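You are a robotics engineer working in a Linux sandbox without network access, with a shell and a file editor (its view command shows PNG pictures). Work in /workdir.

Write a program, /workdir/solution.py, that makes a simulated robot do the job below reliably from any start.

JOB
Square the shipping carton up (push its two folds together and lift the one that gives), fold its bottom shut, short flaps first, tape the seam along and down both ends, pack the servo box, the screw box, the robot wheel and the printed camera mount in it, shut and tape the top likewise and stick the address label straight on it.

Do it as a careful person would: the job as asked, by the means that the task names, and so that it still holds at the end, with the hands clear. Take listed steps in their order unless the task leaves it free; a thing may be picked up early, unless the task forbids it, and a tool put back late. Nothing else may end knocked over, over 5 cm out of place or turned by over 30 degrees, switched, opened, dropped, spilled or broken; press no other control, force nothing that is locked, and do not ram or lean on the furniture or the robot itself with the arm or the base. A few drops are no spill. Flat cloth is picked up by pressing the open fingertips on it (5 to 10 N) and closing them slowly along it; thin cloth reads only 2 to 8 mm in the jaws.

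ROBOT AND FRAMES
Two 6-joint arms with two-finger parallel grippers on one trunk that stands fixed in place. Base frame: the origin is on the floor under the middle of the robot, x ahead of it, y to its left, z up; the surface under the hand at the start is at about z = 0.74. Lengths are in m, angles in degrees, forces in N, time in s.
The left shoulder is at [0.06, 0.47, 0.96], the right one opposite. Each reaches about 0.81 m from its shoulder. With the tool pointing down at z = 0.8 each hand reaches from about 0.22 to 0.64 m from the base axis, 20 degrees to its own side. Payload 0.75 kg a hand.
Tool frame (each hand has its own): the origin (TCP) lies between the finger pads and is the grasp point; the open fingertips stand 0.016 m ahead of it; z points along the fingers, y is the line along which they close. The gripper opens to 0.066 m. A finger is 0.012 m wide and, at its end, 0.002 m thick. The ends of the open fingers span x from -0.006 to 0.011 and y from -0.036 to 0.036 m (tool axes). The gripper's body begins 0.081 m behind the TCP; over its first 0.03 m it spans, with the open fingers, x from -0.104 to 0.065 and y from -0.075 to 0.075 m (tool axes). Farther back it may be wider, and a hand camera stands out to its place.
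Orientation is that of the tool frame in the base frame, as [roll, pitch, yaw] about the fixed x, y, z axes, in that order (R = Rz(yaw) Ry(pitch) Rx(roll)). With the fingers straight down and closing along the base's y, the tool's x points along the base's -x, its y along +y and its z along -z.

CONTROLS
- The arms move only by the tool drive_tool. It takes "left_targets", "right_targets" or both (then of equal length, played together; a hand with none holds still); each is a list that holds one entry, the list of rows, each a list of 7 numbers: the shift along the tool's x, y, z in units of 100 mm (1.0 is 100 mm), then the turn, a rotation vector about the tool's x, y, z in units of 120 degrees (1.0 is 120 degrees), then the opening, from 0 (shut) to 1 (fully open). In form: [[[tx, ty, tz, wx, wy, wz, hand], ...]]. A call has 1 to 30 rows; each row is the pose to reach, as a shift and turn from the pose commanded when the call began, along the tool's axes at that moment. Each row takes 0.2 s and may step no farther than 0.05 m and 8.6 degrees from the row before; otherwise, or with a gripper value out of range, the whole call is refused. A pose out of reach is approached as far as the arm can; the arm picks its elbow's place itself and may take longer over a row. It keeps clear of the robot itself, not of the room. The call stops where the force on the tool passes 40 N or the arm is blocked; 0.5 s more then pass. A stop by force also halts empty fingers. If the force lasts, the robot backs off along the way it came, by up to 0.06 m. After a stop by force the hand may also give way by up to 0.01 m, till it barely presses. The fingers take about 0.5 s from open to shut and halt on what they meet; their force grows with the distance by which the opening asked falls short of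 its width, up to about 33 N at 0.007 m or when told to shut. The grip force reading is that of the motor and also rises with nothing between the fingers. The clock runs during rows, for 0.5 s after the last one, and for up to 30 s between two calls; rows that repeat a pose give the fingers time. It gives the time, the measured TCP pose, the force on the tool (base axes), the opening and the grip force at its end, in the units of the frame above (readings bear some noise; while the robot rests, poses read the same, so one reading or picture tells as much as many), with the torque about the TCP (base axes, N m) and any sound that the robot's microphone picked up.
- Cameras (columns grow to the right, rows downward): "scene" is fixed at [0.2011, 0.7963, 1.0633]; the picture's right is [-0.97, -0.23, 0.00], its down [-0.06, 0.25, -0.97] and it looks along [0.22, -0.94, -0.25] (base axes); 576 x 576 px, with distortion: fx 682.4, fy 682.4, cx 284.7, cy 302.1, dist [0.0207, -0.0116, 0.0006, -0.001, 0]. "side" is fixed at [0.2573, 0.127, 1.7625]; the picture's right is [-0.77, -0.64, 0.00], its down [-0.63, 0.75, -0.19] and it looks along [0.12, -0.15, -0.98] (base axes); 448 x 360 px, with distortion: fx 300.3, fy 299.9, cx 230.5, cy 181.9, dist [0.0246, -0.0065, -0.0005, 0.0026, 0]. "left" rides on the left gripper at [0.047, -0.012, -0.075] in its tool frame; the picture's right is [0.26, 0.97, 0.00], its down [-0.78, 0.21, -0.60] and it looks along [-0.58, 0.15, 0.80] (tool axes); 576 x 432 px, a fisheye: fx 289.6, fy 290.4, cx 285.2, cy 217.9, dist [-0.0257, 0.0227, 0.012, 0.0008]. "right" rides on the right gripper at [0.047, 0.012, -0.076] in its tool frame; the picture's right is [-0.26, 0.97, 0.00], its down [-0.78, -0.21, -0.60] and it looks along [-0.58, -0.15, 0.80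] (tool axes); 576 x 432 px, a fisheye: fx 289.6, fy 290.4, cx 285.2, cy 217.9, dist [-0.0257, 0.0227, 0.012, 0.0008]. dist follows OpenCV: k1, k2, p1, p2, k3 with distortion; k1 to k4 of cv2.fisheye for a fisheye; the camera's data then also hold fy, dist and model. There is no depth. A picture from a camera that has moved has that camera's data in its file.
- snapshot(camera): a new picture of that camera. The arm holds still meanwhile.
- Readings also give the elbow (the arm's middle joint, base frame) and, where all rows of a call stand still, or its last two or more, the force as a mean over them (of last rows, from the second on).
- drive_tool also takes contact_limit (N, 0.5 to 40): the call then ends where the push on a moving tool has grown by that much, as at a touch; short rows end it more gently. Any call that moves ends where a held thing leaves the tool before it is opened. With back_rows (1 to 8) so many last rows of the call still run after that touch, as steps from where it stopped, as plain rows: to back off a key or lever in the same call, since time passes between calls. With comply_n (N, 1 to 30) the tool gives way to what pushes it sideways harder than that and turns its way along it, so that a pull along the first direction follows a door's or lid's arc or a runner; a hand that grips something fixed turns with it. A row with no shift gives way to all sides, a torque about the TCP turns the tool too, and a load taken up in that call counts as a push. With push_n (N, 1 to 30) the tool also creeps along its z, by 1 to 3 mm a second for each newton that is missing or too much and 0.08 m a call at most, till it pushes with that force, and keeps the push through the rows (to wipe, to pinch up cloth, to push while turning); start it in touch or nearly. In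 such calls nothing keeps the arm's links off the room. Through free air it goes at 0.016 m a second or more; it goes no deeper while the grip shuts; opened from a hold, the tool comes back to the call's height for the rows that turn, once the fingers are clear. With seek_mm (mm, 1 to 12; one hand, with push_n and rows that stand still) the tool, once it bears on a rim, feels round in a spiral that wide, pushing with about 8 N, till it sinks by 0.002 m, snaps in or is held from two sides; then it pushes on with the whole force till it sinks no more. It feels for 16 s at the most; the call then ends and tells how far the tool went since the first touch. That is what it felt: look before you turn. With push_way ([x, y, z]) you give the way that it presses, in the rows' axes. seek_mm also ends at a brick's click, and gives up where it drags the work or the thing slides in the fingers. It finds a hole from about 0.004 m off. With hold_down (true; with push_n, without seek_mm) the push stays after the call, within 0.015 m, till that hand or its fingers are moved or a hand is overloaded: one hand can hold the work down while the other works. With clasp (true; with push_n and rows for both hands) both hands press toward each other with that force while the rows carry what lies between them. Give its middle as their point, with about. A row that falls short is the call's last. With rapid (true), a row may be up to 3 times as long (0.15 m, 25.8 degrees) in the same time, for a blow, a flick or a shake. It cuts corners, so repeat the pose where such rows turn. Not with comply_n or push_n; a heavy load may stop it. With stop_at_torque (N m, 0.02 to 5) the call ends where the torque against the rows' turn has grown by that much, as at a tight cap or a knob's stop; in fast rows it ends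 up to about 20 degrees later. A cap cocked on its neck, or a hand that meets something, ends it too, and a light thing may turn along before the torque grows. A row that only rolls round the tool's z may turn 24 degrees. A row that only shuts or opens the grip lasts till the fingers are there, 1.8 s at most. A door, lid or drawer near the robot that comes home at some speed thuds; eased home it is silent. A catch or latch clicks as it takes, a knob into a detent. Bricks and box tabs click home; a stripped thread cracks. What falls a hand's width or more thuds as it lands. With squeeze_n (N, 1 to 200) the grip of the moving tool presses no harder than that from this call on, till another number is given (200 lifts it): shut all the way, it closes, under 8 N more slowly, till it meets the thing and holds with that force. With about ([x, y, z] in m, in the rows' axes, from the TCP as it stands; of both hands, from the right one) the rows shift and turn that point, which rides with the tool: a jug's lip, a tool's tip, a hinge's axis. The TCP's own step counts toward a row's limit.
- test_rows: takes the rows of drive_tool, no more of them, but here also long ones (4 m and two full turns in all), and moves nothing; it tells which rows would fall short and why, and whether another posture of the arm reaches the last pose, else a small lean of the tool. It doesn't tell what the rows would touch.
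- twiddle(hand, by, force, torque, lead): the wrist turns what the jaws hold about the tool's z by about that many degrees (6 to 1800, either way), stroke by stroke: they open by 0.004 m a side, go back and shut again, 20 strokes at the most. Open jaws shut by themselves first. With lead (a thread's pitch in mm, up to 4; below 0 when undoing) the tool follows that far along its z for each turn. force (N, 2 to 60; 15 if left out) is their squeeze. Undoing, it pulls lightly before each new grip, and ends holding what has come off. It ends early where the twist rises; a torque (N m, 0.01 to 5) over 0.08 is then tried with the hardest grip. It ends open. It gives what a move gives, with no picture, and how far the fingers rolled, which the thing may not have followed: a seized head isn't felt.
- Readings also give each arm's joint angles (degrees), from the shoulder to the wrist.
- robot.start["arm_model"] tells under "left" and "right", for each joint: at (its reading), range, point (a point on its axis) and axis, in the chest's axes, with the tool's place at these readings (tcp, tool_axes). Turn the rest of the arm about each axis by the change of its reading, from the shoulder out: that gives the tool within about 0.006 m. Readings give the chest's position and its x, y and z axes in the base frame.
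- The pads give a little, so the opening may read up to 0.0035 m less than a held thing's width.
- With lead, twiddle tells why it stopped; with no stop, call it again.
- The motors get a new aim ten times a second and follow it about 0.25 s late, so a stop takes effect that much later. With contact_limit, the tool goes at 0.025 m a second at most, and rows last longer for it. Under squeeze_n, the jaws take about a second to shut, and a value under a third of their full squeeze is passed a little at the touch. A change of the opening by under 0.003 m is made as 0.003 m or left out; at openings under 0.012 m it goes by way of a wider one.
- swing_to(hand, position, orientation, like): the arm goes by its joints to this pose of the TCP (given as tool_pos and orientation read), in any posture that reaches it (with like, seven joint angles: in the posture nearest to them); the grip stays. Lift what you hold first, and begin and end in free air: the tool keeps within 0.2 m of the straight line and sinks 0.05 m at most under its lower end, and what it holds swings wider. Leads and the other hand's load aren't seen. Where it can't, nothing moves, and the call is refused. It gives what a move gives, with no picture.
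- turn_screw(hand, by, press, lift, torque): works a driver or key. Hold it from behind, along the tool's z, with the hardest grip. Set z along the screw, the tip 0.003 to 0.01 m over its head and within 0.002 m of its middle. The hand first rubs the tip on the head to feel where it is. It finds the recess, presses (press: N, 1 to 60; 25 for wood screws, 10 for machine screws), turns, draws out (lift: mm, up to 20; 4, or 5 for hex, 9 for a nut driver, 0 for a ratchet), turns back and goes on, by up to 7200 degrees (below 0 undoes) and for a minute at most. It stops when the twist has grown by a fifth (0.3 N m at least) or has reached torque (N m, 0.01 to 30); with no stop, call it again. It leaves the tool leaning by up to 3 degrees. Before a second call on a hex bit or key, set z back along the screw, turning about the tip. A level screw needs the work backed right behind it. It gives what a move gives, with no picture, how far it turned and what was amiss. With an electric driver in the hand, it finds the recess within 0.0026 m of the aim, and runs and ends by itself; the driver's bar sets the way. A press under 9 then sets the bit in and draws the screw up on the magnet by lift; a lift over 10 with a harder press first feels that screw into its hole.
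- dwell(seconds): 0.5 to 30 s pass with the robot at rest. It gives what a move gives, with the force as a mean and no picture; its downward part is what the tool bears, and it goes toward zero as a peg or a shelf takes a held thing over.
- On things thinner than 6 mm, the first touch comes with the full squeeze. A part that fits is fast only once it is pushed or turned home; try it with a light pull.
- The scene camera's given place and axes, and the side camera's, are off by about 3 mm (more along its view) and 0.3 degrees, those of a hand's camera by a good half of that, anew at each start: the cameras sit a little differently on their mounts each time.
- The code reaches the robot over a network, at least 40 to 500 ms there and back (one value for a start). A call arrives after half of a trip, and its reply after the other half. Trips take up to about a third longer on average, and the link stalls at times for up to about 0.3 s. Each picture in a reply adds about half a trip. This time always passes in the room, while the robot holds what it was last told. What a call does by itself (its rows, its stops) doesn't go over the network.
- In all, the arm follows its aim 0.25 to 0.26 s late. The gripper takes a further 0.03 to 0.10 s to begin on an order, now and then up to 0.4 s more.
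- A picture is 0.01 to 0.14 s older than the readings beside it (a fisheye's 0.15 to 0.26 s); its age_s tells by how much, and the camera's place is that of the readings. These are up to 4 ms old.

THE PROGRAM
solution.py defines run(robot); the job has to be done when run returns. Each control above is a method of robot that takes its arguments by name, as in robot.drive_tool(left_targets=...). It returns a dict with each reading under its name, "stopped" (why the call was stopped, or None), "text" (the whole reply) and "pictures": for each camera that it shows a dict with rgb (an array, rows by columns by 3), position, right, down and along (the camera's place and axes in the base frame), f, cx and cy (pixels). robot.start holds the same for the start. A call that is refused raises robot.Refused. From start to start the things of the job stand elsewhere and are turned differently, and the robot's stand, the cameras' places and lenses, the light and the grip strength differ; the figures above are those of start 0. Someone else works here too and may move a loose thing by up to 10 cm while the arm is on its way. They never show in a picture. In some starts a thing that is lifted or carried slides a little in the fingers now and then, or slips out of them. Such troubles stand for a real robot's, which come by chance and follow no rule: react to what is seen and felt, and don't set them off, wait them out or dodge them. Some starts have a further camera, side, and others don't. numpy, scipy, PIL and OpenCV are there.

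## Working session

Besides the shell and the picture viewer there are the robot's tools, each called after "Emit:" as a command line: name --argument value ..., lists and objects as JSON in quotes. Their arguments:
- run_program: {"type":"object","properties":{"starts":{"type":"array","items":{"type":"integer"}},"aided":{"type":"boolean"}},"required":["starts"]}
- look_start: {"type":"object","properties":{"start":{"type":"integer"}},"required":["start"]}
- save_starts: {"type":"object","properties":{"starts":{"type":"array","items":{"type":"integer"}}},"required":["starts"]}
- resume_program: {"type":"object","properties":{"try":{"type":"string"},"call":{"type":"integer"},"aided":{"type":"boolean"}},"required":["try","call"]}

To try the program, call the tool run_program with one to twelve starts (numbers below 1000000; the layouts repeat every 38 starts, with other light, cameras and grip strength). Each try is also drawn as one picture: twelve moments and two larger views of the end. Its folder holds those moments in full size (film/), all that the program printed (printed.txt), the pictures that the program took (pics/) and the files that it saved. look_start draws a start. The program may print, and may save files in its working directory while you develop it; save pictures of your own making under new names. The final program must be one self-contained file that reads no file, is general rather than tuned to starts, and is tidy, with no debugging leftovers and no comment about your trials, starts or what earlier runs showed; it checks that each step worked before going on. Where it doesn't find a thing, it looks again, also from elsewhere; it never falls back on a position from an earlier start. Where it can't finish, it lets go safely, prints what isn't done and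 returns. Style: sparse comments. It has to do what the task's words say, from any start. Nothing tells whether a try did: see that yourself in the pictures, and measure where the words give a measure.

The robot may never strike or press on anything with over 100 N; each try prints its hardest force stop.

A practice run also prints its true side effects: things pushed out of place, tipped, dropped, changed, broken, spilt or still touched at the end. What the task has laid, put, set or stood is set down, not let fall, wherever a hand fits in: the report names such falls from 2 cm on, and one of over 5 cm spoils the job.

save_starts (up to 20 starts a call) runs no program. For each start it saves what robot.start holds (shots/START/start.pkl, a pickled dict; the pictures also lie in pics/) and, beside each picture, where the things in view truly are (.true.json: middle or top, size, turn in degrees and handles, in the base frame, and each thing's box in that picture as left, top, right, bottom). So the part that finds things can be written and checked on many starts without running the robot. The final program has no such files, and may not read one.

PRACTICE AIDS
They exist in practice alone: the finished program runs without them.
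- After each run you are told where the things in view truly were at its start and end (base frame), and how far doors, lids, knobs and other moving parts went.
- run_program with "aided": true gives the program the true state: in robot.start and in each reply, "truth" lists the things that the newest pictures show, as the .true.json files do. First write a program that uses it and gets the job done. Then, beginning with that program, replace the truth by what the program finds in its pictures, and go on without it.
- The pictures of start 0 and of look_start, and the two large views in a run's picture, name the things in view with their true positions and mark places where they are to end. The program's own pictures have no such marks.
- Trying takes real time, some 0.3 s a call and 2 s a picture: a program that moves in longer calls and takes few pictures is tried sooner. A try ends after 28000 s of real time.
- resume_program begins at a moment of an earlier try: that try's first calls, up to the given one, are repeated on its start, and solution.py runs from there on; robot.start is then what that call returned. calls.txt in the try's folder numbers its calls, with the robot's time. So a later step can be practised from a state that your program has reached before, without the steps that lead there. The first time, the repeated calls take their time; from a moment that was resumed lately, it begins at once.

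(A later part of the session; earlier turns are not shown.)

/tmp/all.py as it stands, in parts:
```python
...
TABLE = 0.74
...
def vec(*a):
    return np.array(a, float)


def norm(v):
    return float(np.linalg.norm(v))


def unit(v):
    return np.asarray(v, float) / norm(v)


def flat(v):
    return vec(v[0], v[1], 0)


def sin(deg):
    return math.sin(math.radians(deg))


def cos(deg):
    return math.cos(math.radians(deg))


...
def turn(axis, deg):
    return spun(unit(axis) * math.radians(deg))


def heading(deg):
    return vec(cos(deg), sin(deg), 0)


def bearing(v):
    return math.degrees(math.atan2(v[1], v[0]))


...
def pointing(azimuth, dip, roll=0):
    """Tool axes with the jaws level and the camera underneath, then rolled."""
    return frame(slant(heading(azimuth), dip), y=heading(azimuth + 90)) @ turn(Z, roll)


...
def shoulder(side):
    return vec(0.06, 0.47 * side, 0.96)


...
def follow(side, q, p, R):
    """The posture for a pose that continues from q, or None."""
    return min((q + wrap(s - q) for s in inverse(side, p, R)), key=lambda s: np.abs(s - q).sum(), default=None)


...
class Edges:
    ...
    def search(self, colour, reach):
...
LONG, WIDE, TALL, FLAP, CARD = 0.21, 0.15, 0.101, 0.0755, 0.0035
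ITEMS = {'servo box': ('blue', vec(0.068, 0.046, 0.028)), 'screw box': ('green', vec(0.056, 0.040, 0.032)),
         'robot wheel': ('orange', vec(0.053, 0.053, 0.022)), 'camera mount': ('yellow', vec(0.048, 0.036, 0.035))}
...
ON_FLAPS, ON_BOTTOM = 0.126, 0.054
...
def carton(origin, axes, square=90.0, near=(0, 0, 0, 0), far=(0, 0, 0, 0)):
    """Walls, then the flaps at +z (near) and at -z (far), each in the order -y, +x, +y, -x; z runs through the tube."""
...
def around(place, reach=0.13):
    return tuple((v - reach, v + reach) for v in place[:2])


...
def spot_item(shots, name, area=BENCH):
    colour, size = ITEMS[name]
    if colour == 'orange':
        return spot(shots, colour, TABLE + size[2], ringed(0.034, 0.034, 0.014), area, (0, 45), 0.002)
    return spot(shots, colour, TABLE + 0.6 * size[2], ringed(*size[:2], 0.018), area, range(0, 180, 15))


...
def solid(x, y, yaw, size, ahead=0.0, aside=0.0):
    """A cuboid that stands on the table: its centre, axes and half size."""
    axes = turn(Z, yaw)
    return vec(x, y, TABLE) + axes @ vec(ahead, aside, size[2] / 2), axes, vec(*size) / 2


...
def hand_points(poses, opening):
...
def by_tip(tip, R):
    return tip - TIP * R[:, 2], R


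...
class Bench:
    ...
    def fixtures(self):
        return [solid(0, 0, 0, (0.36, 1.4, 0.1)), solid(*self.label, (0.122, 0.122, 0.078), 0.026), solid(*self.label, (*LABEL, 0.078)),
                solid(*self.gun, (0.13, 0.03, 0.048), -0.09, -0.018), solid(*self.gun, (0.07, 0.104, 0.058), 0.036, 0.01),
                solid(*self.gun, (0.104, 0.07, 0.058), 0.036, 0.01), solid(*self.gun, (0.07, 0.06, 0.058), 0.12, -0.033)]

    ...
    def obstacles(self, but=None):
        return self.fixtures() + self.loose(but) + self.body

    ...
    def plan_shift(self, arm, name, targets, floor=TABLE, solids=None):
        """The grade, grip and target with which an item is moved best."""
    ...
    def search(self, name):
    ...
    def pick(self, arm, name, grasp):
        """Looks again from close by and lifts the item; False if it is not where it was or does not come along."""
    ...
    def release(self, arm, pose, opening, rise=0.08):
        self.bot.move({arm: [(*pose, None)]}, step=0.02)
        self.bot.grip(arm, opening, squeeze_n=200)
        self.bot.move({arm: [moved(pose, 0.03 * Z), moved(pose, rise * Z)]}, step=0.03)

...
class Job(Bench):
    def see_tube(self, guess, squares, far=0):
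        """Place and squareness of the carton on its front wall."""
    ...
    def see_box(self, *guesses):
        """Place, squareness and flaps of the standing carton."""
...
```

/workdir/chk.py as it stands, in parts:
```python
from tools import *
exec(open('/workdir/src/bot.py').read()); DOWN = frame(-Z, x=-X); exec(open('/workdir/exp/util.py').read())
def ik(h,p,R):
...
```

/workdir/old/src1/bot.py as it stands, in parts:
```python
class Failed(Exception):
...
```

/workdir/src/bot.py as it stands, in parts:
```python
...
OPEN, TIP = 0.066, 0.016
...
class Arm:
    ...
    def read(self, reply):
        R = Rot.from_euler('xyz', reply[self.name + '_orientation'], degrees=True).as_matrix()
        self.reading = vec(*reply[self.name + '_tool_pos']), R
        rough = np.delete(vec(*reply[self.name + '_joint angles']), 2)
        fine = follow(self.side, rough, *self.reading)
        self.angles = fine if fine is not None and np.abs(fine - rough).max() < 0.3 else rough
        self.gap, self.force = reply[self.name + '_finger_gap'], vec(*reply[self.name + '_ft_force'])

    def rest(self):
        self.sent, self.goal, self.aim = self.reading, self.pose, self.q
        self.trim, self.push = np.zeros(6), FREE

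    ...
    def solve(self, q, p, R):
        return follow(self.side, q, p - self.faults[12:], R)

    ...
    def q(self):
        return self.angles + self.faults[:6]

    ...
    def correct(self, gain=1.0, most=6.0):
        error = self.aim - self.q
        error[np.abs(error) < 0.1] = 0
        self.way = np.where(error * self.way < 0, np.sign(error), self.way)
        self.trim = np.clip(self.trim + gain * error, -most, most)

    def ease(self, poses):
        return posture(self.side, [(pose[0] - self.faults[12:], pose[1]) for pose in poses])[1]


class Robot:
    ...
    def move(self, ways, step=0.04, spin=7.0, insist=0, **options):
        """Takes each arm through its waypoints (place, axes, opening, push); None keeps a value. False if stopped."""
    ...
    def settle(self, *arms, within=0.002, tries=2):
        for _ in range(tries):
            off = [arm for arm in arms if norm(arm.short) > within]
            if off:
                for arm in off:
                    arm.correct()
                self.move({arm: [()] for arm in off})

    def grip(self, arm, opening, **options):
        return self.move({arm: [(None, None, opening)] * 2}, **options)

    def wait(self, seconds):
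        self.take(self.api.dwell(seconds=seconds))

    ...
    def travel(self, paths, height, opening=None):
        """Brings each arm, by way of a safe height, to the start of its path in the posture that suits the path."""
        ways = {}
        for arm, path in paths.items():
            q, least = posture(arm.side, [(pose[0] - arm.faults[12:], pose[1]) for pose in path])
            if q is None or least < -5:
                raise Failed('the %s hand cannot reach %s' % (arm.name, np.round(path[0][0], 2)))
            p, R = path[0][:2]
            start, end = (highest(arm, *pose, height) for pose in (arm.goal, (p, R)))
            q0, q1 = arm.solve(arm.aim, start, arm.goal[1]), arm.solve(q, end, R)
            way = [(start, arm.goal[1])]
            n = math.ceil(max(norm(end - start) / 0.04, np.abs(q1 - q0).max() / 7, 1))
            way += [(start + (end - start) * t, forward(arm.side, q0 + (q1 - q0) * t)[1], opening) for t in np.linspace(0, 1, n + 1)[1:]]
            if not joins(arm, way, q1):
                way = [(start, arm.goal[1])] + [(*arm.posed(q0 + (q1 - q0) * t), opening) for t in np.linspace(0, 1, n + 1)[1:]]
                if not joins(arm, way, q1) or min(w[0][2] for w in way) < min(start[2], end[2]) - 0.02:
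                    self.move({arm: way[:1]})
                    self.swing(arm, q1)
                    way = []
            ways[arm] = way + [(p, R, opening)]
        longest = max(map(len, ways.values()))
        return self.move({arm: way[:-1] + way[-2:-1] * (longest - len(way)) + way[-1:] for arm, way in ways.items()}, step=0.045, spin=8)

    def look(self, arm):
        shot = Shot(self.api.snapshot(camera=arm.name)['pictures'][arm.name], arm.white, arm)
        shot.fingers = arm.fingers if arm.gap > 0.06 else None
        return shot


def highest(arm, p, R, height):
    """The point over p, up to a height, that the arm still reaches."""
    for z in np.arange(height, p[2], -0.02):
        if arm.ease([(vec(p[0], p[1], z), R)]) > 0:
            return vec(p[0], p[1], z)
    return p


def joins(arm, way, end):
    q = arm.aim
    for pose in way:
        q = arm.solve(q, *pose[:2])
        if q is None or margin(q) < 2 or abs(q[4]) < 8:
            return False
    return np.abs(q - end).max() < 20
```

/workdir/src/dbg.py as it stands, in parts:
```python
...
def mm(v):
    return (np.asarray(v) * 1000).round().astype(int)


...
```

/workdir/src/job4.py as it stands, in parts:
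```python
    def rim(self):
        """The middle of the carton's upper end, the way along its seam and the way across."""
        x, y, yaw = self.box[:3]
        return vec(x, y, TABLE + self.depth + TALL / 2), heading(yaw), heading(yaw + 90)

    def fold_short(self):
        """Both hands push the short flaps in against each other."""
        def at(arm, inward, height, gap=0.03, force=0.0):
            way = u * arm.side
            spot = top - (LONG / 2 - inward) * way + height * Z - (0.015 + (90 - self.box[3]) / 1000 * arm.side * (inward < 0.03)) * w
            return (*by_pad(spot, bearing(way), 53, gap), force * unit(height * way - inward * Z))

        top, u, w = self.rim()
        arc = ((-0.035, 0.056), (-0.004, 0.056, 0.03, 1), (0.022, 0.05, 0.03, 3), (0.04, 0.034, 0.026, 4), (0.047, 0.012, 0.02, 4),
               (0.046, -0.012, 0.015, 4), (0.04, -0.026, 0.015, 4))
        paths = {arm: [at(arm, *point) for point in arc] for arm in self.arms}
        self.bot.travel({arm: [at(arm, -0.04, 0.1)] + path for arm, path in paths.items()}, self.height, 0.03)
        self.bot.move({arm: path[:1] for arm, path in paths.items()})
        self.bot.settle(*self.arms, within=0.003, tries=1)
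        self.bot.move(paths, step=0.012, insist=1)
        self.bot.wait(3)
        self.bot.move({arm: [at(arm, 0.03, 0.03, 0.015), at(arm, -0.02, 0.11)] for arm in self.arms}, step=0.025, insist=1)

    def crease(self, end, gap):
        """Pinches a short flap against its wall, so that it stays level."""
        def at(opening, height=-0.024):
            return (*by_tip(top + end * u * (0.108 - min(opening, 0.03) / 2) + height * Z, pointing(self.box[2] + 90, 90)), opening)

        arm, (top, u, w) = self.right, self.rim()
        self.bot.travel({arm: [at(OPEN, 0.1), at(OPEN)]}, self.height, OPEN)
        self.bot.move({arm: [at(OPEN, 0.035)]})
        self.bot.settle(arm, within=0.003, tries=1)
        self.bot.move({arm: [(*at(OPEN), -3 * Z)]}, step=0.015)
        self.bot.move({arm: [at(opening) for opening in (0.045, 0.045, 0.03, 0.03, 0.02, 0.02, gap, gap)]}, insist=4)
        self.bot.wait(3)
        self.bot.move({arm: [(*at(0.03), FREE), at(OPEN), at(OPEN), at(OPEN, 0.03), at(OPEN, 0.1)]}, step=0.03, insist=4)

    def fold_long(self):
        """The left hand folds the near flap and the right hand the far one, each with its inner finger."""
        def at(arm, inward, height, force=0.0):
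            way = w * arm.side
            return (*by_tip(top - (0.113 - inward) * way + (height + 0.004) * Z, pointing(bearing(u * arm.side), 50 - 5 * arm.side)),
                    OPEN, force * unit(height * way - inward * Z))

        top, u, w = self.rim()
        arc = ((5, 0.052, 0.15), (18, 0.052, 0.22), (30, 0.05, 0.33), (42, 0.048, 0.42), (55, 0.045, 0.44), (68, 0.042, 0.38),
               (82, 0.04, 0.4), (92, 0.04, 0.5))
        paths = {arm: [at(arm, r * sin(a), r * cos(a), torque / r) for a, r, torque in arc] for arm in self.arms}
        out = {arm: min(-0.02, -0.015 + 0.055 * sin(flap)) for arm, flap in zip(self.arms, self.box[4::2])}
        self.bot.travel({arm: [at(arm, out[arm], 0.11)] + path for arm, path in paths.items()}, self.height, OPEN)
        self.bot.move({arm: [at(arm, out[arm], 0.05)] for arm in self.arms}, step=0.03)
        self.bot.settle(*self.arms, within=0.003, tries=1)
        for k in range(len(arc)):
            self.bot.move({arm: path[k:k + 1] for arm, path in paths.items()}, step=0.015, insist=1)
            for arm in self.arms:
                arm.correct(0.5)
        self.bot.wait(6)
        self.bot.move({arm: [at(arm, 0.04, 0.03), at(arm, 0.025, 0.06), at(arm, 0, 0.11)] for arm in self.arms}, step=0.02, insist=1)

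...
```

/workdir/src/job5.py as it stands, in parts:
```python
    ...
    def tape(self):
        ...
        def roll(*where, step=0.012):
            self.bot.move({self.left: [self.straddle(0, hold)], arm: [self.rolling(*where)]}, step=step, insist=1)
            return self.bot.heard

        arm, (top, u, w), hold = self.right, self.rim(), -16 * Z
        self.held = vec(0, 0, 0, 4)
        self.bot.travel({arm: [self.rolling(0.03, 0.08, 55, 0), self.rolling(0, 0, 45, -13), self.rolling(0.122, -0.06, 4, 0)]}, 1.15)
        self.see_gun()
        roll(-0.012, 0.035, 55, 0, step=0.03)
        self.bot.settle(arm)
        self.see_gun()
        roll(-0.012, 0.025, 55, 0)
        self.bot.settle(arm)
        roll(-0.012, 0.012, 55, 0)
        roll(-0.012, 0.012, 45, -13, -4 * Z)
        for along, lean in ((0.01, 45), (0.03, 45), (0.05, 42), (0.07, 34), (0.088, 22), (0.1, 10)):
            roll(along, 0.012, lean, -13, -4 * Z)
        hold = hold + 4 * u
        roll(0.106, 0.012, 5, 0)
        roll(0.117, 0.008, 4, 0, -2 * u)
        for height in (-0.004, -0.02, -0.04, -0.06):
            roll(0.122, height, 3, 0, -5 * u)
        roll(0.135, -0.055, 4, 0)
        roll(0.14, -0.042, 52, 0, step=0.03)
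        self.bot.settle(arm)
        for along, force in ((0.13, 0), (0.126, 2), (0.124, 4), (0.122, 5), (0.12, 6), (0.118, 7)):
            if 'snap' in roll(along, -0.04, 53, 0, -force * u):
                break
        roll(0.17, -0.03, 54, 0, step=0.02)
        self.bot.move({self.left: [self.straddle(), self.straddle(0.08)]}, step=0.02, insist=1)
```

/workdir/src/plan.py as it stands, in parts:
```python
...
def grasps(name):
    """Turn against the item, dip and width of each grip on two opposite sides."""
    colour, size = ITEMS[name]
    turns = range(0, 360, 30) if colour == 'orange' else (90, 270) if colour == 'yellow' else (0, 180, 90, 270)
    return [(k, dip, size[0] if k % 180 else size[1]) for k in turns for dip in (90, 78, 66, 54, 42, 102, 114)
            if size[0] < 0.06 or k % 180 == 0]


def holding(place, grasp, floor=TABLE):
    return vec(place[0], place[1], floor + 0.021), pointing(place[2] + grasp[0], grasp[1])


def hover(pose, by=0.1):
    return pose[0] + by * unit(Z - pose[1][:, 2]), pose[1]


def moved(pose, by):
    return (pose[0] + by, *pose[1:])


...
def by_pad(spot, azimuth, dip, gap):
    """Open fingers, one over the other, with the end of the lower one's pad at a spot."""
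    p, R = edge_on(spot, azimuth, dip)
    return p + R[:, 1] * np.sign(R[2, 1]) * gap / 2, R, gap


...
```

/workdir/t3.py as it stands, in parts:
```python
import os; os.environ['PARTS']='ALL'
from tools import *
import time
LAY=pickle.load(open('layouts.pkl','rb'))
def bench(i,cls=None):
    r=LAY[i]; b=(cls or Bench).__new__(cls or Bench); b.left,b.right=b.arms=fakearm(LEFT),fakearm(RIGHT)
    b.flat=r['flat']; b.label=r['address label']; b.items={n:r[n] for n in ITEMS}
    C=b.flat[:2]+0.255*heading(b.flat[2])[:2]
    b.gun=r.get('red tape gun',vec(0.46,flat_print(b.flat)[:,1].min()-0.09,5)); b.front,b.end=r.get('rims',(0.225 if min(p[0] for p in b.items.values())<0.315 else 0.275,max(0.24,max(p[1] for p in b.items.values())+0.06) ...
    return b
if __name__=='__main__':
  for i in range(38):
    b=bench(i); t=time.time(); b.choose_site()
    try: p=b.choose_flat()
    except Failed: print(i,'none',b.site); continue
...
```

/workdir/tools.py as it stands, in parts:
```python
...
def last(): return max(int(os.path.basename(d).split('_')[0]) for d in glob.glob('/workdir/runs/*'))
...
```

View /workdir/v/a.png

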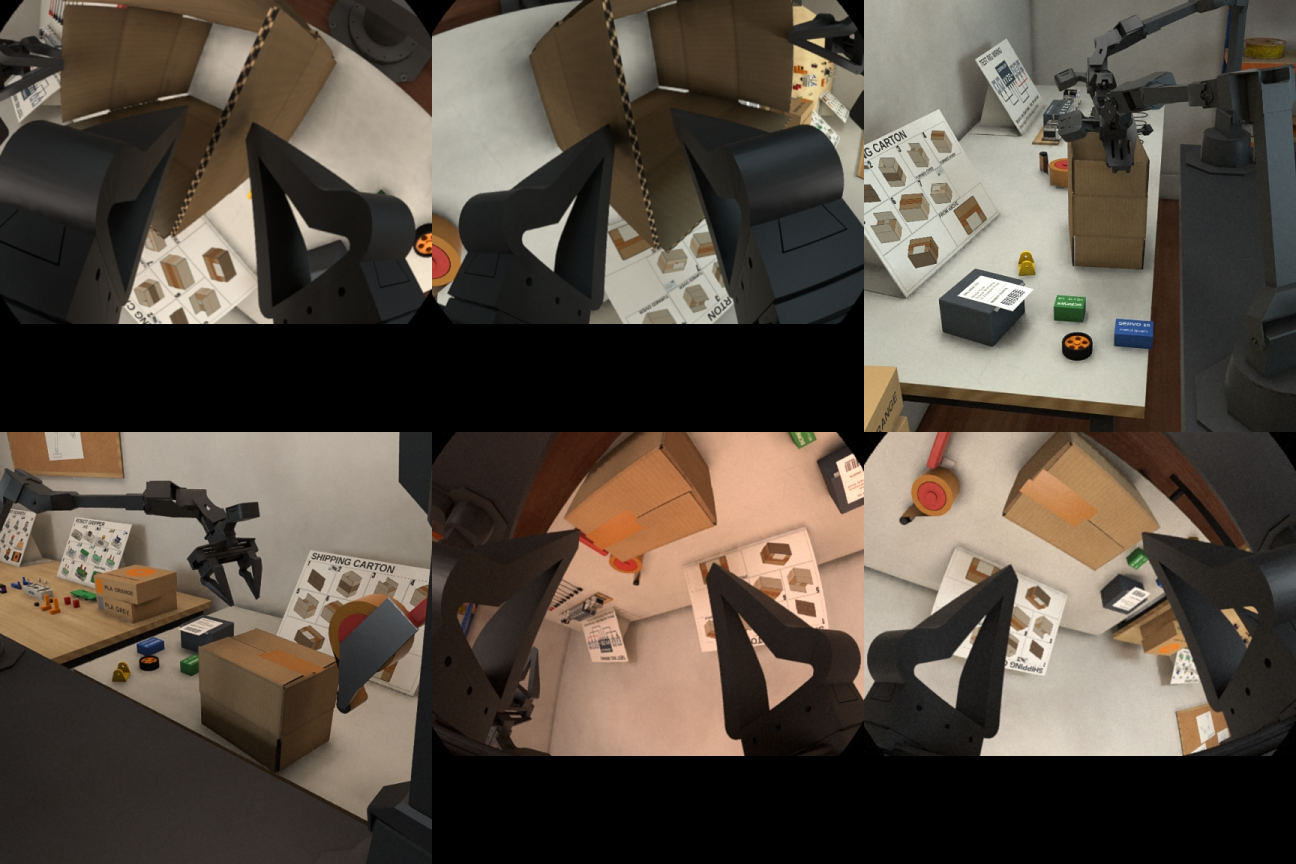

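```bash
cd /workdir && python - <<'E'
def sub(f,a,b,n=1):
    s=open(f).read(); assert s.count(a)>=1,(f,a); open(f,'w').write(s.replace(a,b,n))
s=open('src/job4.py').read()
a=s.index('    def fold_short('); b=s.index('    def crease(')
s=s[:a]+'''    def follow(self, paths, step):
        for k in range(len(paths[self.left])):
            self.bot.move({arm: path[k:k + 1] for arm, path in paths.items()}, step=step, insist=1)
            for arm in self.arms:
                arm.correct(0.5)

    def fold_short(self):
        """Both hands push the short flaps in against each other, off the middle by as much as squares the carton."""
        def at(arm, inward, height, dip, gap=0.03, force=0.0):
            way, aside = u * arm.side, np.clip((90 - self.box[3]) * 0.002, -0.024, 0.024) * arm.side
            spot = top - (LONG / 2 - inward - aside * arm.side * -cos(self.box[3])) * way + height * Z - (0.01 + aside) * w
            return (*by_pad(spot, bearing(way), dip, gap), force * unit(height * way - inward * Z))

        top, u, w = self.rim()
        arc = ((-0.03, 0.056, 68), (-0.006, 0.056, 68), (0.004, 0.055, 68, 0.03, 1), (0.013, 0.053, 68, 0.03, 2), (0.022, 0.049, 68, 0.03, 3),
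               (0.032, 0.041, 66, 0.03, 3), (0.041, 0.027, 58, 0.024, 4), (0.045, 0.01, 50, 0.015, 4), (0.043, -0.01, 45, 0.015, 4),
               (0.038, -0.024, 45, 0.015, 4))
        paths = {arm: [at(arm, *point) for point in arc] for arm in self.arms}
        self.bot.travel({arm: [at(arm, -0.035, 0.1, 60)] + path for arm, path in paths.items()}, self.height, 0.03)
        self.follow(paths, 0.012)
        self.bot.wait(3)
        self.bot.move({arm: [at(arm, 0.03, 0.03, 48, 0.015), at(arm, -0.01, 0.1, 55, 0.015)] for arm in self.arms}, step=0.025, insist=1)

'''+s[b:]
s=s.replace("spot = top - (LONG / 2 - inward - aside * arm.side * -cos(self.box[3])) * way","spot = top - (LONG / 2 - inward + abs(aside * cos(self.box[3]))) * way")
s=s.replace('''            return (*by_tip(top - (0.113 - inward) * way + (height + 0.004) * Z, pointing(bearing(u * arm.side), 50 - 5 * arm.side)),
                    OPEN, force * unit(height * way - inward * Z))''','''            tip = top - (0.113 - inward) * way + (height + 0.004) * Z + np.interp(inward, (0.005, 0.025), (0.02, 0.004)) * u * arm.side
            return (*by_tip(tip, pointing(bearing(u * arm.side), 50 - 5 * arm.side)), OPEN, force * unit(height * way - inward * Z))''')
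s=s.replace('''        for k in range(len(arc)):
            self.bot.move({arm: path[k:k + 1] for arm, path in paths.items()}, step=0.015, insist=1)
            for arm in self.arms:
                arm.correct(0.5)
        self.bot.wait(6)''','''        self.follow(paths, 0.015)
        self.bot.wait(6)''')
open('src/job4.py','w').write(s)
s=open('src/bot.py').read()
a=s.index('def highest('); b=s.index('def joins(')
s=s[:a]+'''def highest(arm, p, R, height):
    """The pose over p, up to a height and leaning as little as may be, that the arm still reaches."""
    axis = np.cross(p - shoulder(arm.side), Z)
    poses = ((vec(p[0], p[1], z), turn(axis, lean) @ R) for z in np.arange(height, p[2], -0.02) for lean in (0, 8, 16, 24, 32))
    return next((pose for pose in poses if arm.ease([pose]) > 4), (p, R))


'''+s[b:]
s=s.replace('''            start, end = (highest(arm, *pose, height) for pose in (arm.goal, (p, R)))
            q0, q1 = arm.solve(arm.aim, start, arm.goal[1]), arm.solve(q, end, R)
            way = [(start, arm.goal[1])]
''','''            first, last = (highest(arm, *pose, height) for pose in (arm.goal, (p, R)))
            q0, q1, start, end, way = arm.solve(arm.aim, *first), arm.solve(q, *last), first[0], last[0], [first]
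''').replace("way = [(start, arm.goal[1])] + [","way = [first] + [")
open('src/bot.py','w').write(s)
sub('src/job5.py','''        roll(0.117, 0.008, 4, 0, -2 * u)
        for height in (-0.004, -0.02, -0.04, -0.06):
            roll(0.122, height, 3, 0, -5 * u)
''','''        roll(0.117, 0.008, 4, 0, -2 * u)
        wall = 0.118
        for height in (-0.004, -0.014, -0.028, -0.042, -0.056, -0.066):
            roll(wall, height, 3, 0, -6.5 * u)
            wall = np.clip(wall - arm.short @ u, 0.106, 0.126)
''')
sub('src/job5.py',"for along, force in ((0.13, 0), (0.126, 2), (0.124, 4), (0.122, 5), (0.12, 6), (0.118, 7)):\n            if 'snap' in roll(along, -0.04, 53, 0, -force * u):",
"for out, force in ((0.01, 0), (0.004, 3), (0.002, 5), (0, 6), (-0.002, 7), (-0.004, 8), (-0.006, 9)):\n            if 'snap' in roll(wall + out, -0.042, 53, 0, -force * u):")
s=open('src/job5.py').read().replace('roll(-0.012,','roll(-0.024,').replace("for along, lean in ((0.01, 45),","for along, lean in ((-0.008, 45), (0.01, 45),")
open('src/job5.py','w').write(s)
E
cat > src/job6.py <<'E'

    def couple(self, by, shift):
        """Paths on which two fingertips, on opposite walls near opposite corners, turn the carton and shift it."""
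        def path(arm, dip, follow):
            poses, home = [], 115 if arm is self.left else -100
            for out, t in [(0.02, 0)] + [(0.004, t) for t in np.linspace(0, 1, 9)] + [(0.02, 1)]:
                n = normal + by * t - 180 * (arm is self.right)
                tip = top + t * shift + (half + out) * heading(n) + lever * np.sign(by) * heading(n + 90) - 0.02 * Z
                poses.append(by_tip(tip, pointing(home + follow * (n - home) + 180, dip)))
            return poses

        top = self.rim()[0]
        k = round((128 - by / 2 - self.box[2]) / 90)
        normal, (half, lever) = self.box[2] + 90 * k, (0.0785, 0.075) if k % 2 else (0.1085, 0.052)
        shift = heading(normal + by / 2) * (heading(normal + by / 2) @ shift)
        return {arm: max((path(arm, dip, follow) for dip in dips for follow in (0.5, 0.7, 0.35)),
                         key=lambda poses: self.grade(arm, poses, 0, self.fixtures()))
                for arm, dips in ((self.left, (52, 60, 44)), (self.right, (64, 72, 56)))}, shift

    def turn_box(self, half_turns=0):
        """Turns the standing carton to the site's direction and brings it back there."""
        goal = self.site[2] - 180 * half_turns
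        for _ in range(7):
            by, shift = goal - self.box[2], flat(self.site - self.box[:3])
            if abs(by) < 10 and norm(shift) < 0.03:
                self.box[2] += 180 * half_turns
                return
            by = math.copysign(np.clip(abs(by) / math.ceil(abs(by) / 92 + 1e-6), 4, 92), by)
            paths, shift = self.couple(by, shift)
            self.bot.travel({arm: [moved(path[0], 0.035 * Z)] + path for arm, path in paths.items()}, self.height, 0)
            self.bot.move({arm: path[:1] for arm, path in paths.items()})
            self.bot.settle(*self.arms, within=0.004, tries=1)
            self.bot.move({arm: path + [moved(path[-1], 0.05 * Z)] for arm, path in paths.items()}, step=0.014, insist=1)
            guess = self.box + np.r_[shift[:2], by, np.zeros(5)]
            self.see_box(guess, (guess + self.box) / 2, self.box)
        raise Failed('the carton could not be turned')

    def tip_over(self):
        """Clasps the end walls by their upper near corners and lays the carton on its far wall, the open end towards the robot."""
        def at(arm, spot, force, out=0.0):
            way = u * arm.side
            return (*by_pad(spot - (0.108 + out) * way, bearing(way), 55, OPEN), force * way)

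        top, u, w = self.rim()
        corner = top - 0.06 * w - 0.016 * Z
        edge = flat(top) + (self.front + 0.025 + 0.105 * abs(u[0]) - top[0]) / w[0] * w + TABLE * Z
        reach = math.hypot(0.138, corner[2] - TABLE)
        arc = [edge + reach * (sin(a) * w + cos(a) * Z) for a in (6, 16, 26, 36, 44, 50)]
        spots = [corner, corner + 0.02 * Z, edge + (reach + 0.004) * Z] + arc
        self.bot.travel({arm: [at(arm, corner + 0.04 * Z, 0, 0.02)] + [at(arm, spot, 0) for spot in spots] for arm in self.arms}, self.height, OPEN)
        self.bot.move({arm: [at(arm, corner, 0, 0.015)] for arm in self.arms})
        self.bot.settle(*self.arms)
        self.bot.move({arm: [at(arm, corner, 0), at(arm, corner, 3), at(arm, corner, 6)] for arm in self.arms}, step=0.008)
        for spot in spots[1:]:
            self.bot.move({arm: [at(arm, spot, 6)] for arm in self.arms}, step=0.01, insist=1)
        self.bot.move({arm: [at(arm, arc[-1], 0), at(arm, arc[-1], 0, 0.02), at(arm, arc[-1] + 0.06 * Z, 0, 0.025)] for arm in self.arms}, step=0.015)
        self.height = 0.97
        self.tube = self.see_tube(np.r_[(edge + ON_FLAPS * w)[:2], self.box[2]], (90,), 90)

    def stowing(self, name):
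        """The right hand with an item at its place in the carton, leaning so that it keeps off the flaps."""
        (top, u, w), (along, across) = self.rim(), SLOTS[name]
        R = turn(w, -230 * along) @ turn(u, -6 * np.sign(across)) @ pointing(self.box[2] + 90 + 180 * (across > 0), 90)
        return flat(top) + along * u + across * w + (TABLE + 0.031) * Z, R

    def upright_grip(self, name, place):
        """The grade of the right hand's best grip from straight above, across the item's narrow side, and that grip."""
        solids = self.obstacles(name)
        grips = [grasp for grasp in grasps(name) if grasp[1] == 90 and (grasp[0] % 180 == 0 or name in ROUND_ABOUT)]
        return max((self.grade(self.right, [holding(place, grasp), hover(holding(place, grasp))], min(grasp[2] + 0.02, OPEN), solids), grasp)
                   for grasp in grips)

    def convey(self, name):
        """Brings an item within the right hand's reach."""
        spots = [np.r_[self.dock + (dx, dy), yaw] for dy in (0, -0.015, 0.015) for dx in (0, 0.03, 0.06) for yaw in range(0, 360, 30)]
        grades = [self.upright_grip(name, spot)[0] for spot in spots]
        spots = [spot for spot, grade in zip(spots, grades) if grade > max(0.6 * max(grades), 0)]
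        grade, grasp, target, arm = max(((*self.plan_shift(arm, name, spots), arm) for arm in self.arms), key=lambda plan: plan[0])
        if grade <= 0:
            raise Failed('the %s is out of reach' % name)
        self.shift(arm, name, grasp, target)
        self.rest(arm)

    def stow(self, name):
        """Puts an item into the carton; False if it has to be tried again."""
        arm, (grade, grasp) = self.right, self.upright_grip(name, self.items[name])
        if grade < 0.3:
            self.convey(name)
            grade, grasp = self.upright_grip(name, self.items[name])
        if grade <= 0 or not self.pick(arm, name, grasp):
            return False
        pose = self.stowing(name)
        if self.bot.travel({arm: [moved(pose, 0.2 * Z), pose]}, self.height) and arm.gap > grasp[2] - 0.008:
            self.bot.settle(arm, within=0.003)
            self.bot.move({arm: [moved(pose, 0.04 * Z)]}, step=0.02, insist=1)
            self.bot.settle(arm, within=0.003, tries=1)
            self.release(arm, pose, grasp[2] + 0.011, 0.2)
        self.bot.grip(arm, OPEN, squeeze_n=200)
        self.see_box(self.box)
        if spot_item([self.bot.look(arm)], name, around(self.box, 0.09))[1] > 0.1:
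            del self.items[name]
            return True
        self.search(name)
        return False

    def pack(self):
        self.rest(self.left)
        for name in ITEMS:
            for _ in range(5):
                self.body = [solid(*self.box[:3], (0.218, 0.158, 0.185))]
                if self.stow(name):
                    break
            else:
                raise Failed('the %s could not be packed' % name)
E
cat >> src/plan.py <<'E'


SLOTS = {'servo box': (-0.038, 0.033), 'screw box': (-0.034, -0.036), 'robot wheel': (0.036, -0.036), 'camera mount': (0.026, 0.038)}
ROUND_ABOUT = 'robot wheel', 'camera mount'
E
cat > t7.py <<'E'
from t3 import *
b=bench(1,Job)
for depth in (ON_FLAPS,ON_BOTTOM):
  for site in ((0.33,-0.14,-82),(0.37,-0.17,-95),(0.35,-0.12,-75)):
    b.box=np.r_[site,90,0,0,0,0]; b.depth=depth; top,u,w=b.rim(); out=[]
    for by in (-90,-45,20,-10):
        P,_=b.couple(by,0*Z); out.append([round(a.ease(P[a])) for a in b.arms])
    def at(arm, inward, height, dip, gap=0.03):
        return by_pad(top - (LONG / 2 - inward) * u*arm.side + height * Z-0.01*w, bearing(u*arm.side), dip,gap)
    print(depth,site,out,[round(a.ease([at(a,-0.035,0.1,60),at(a,-0.03,0.056,68),at(a,0.032,0.041,66),at(a,0.038,-0.024,45)])) for a in b.arms],[round(b.right.ease([moved(b.stowing(n),0.2*Z),b.stowing(n)])) for n in ITEMS])
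for n in ITEMS:
    P=hand_points([b.stowing(n)],0.06); q=(P-top)@np.column_stack([u,w,Z]); print(n,mm(q.min(0)),mm(q.max(0)))
E
python t7.py
```

```text
0.126 (0.33, -0.14, -82) [[18, 26], [20, 40], [15, 47], [23, 24]] [20, 37] [25, 26, 37, 31]Traceback (most recent call last):
  File "/workdir/t7.py", line 10, in <module>
    print(depth,site,out,[round(a.ease([at(a,-0.035,0.1,60),at(a,-0.03,0.056,68),at(a,0.032,0.041,66),at(a,0.038,-0.024,45)])) for a in b.arms],[round(b.right.ease([moved(b.stowing(n),0.2*Z),b.stowing(n)])) for n in ITEMS])
                          ~~~~~^^^^^^^^^^^^^^^^^^^^^^^^^^^^^^^^^^^^^^^^^^^^^^^^^^^^^^^^^^^^^^^^^^^^^^^^^^^^^^^^^^^^^^^^^^^^^^^
OverflowError: cannot convert float infinity to integer
```

```bash
cd /workdir && ls && wc -l src/*.py && cat b.sh mk.sh && cat exp/r1.py && cat t7.py
```

```text
__pycache__
armfit.py
b.sh
calib.py
calib2.py
calib3.py
calib4.py
chk.py
col.py
dims.py
exp
faults.pkl
lay.py
lay2.py
layouts.pkl
mk.sh
old
pics
runs
sag.py
sag2.py
shots
solution.py
src
start0
stiff.py
t1.py
t2.py
t3.py
t4.py
t5.py
t6.py
t7.py
tab.py
tools.py
v
  221 src/bot.py
  105 src/cam.py
   92 src/dbg.py
  121 src/job1.py
  165 src/job2.py
   93 src/job3.py
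   83 src/job4.py
   98 src/job5.py
  114 src/job6.py
  165 src/kin.py
   71 src/main_dev.py
   73 src/plan.py
   35 src/room.py
   93 src/scene.py
  155 src/see.py
   73 src/shapes.py
 1757 total
#!/bin/bash
# b.sh exp/x.py : dev build
cd /workdir; ./mk.sh kin cam bot see shapes scene room plan $(ls src/job*.py) dbg main_dev "$@"
#!/bin/bash
# mk.sh file... : builds solution.py from parts (bare names are src/NAME.py)
cd /workdir; : > solution.py
for f in "$@"; do if [ -f "$f" ]; then cat "$f"; else cat src/$f.py; fi >> solution.py; done
python3 -m py_compile solution.py


def see_gun(self):
    for arm in self.arms: self.bot.look(arm)
    truth(['scene'])
    self.held = gun_true(self)[0][:4]
    hands('see_gun')
Job.see_gun = see_gun


def run(robot):
    job = Job(robot)
    def loud(on):
        job.bot.loud = on
    def taped():
        job.tape(); truth(['scene']); job.lay_gun(); loud(False); job.see_box(np.r_[job.box[:4], 90, 90, 90, 90])
    stages(job, [('survey', job.survey), ('square', job.square_up), ('stood', lambda: (loud(True), job.stand(ON_FLAPS))), ('folded', job.fold),
                 ('gun', lambda: (job.hold_shut(), job.take_gun())), ('taped', taped)])
from t3 import *
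b=bench(1,Job)
for depth in (ON_FLAPS,ON_BOTTOM):
  for site in ((0.33,-0.14,-82),(0.37,-0.17,-95),(0.35,-0.12,-75)):
    b.box=np.r_[site,90,0,0,0,0]; b.depth=depth; top,u,w=b.rim(); out=[]
    for by in (-90,-45,20,-10):
        P,_=b.couple(by,0*Z); out.append([round(a.ease(P[a])) for a in b.arms])
    def at(arm, inward, height, dip, gap=0.03):
        return by_pad(top - (LONG / 2 - inward) * u*arm.side + height * Z-0.01*w, bearing(u*arm.side), dip,gap)
    print(depth,site,out,[round(a.ease([at(a,-0.035,0.1,60),at(a,-0.03,0.056,68),at(a,0.032,0.041,66),at(a,0.038,-0.024,45)])) for a in b.arms],[round(b.right.ease([moved(b.stowing(n),0.2*Z),b.stowing(n)])) for n in ITEMS])
for n in ITEMS:
    P=hand_points([b.stowing(n)],0.06); q=(P-top)@np.column_stack([u,w,Z]); print(n,mm(q.min(0)),mm(q.max(0)))
```

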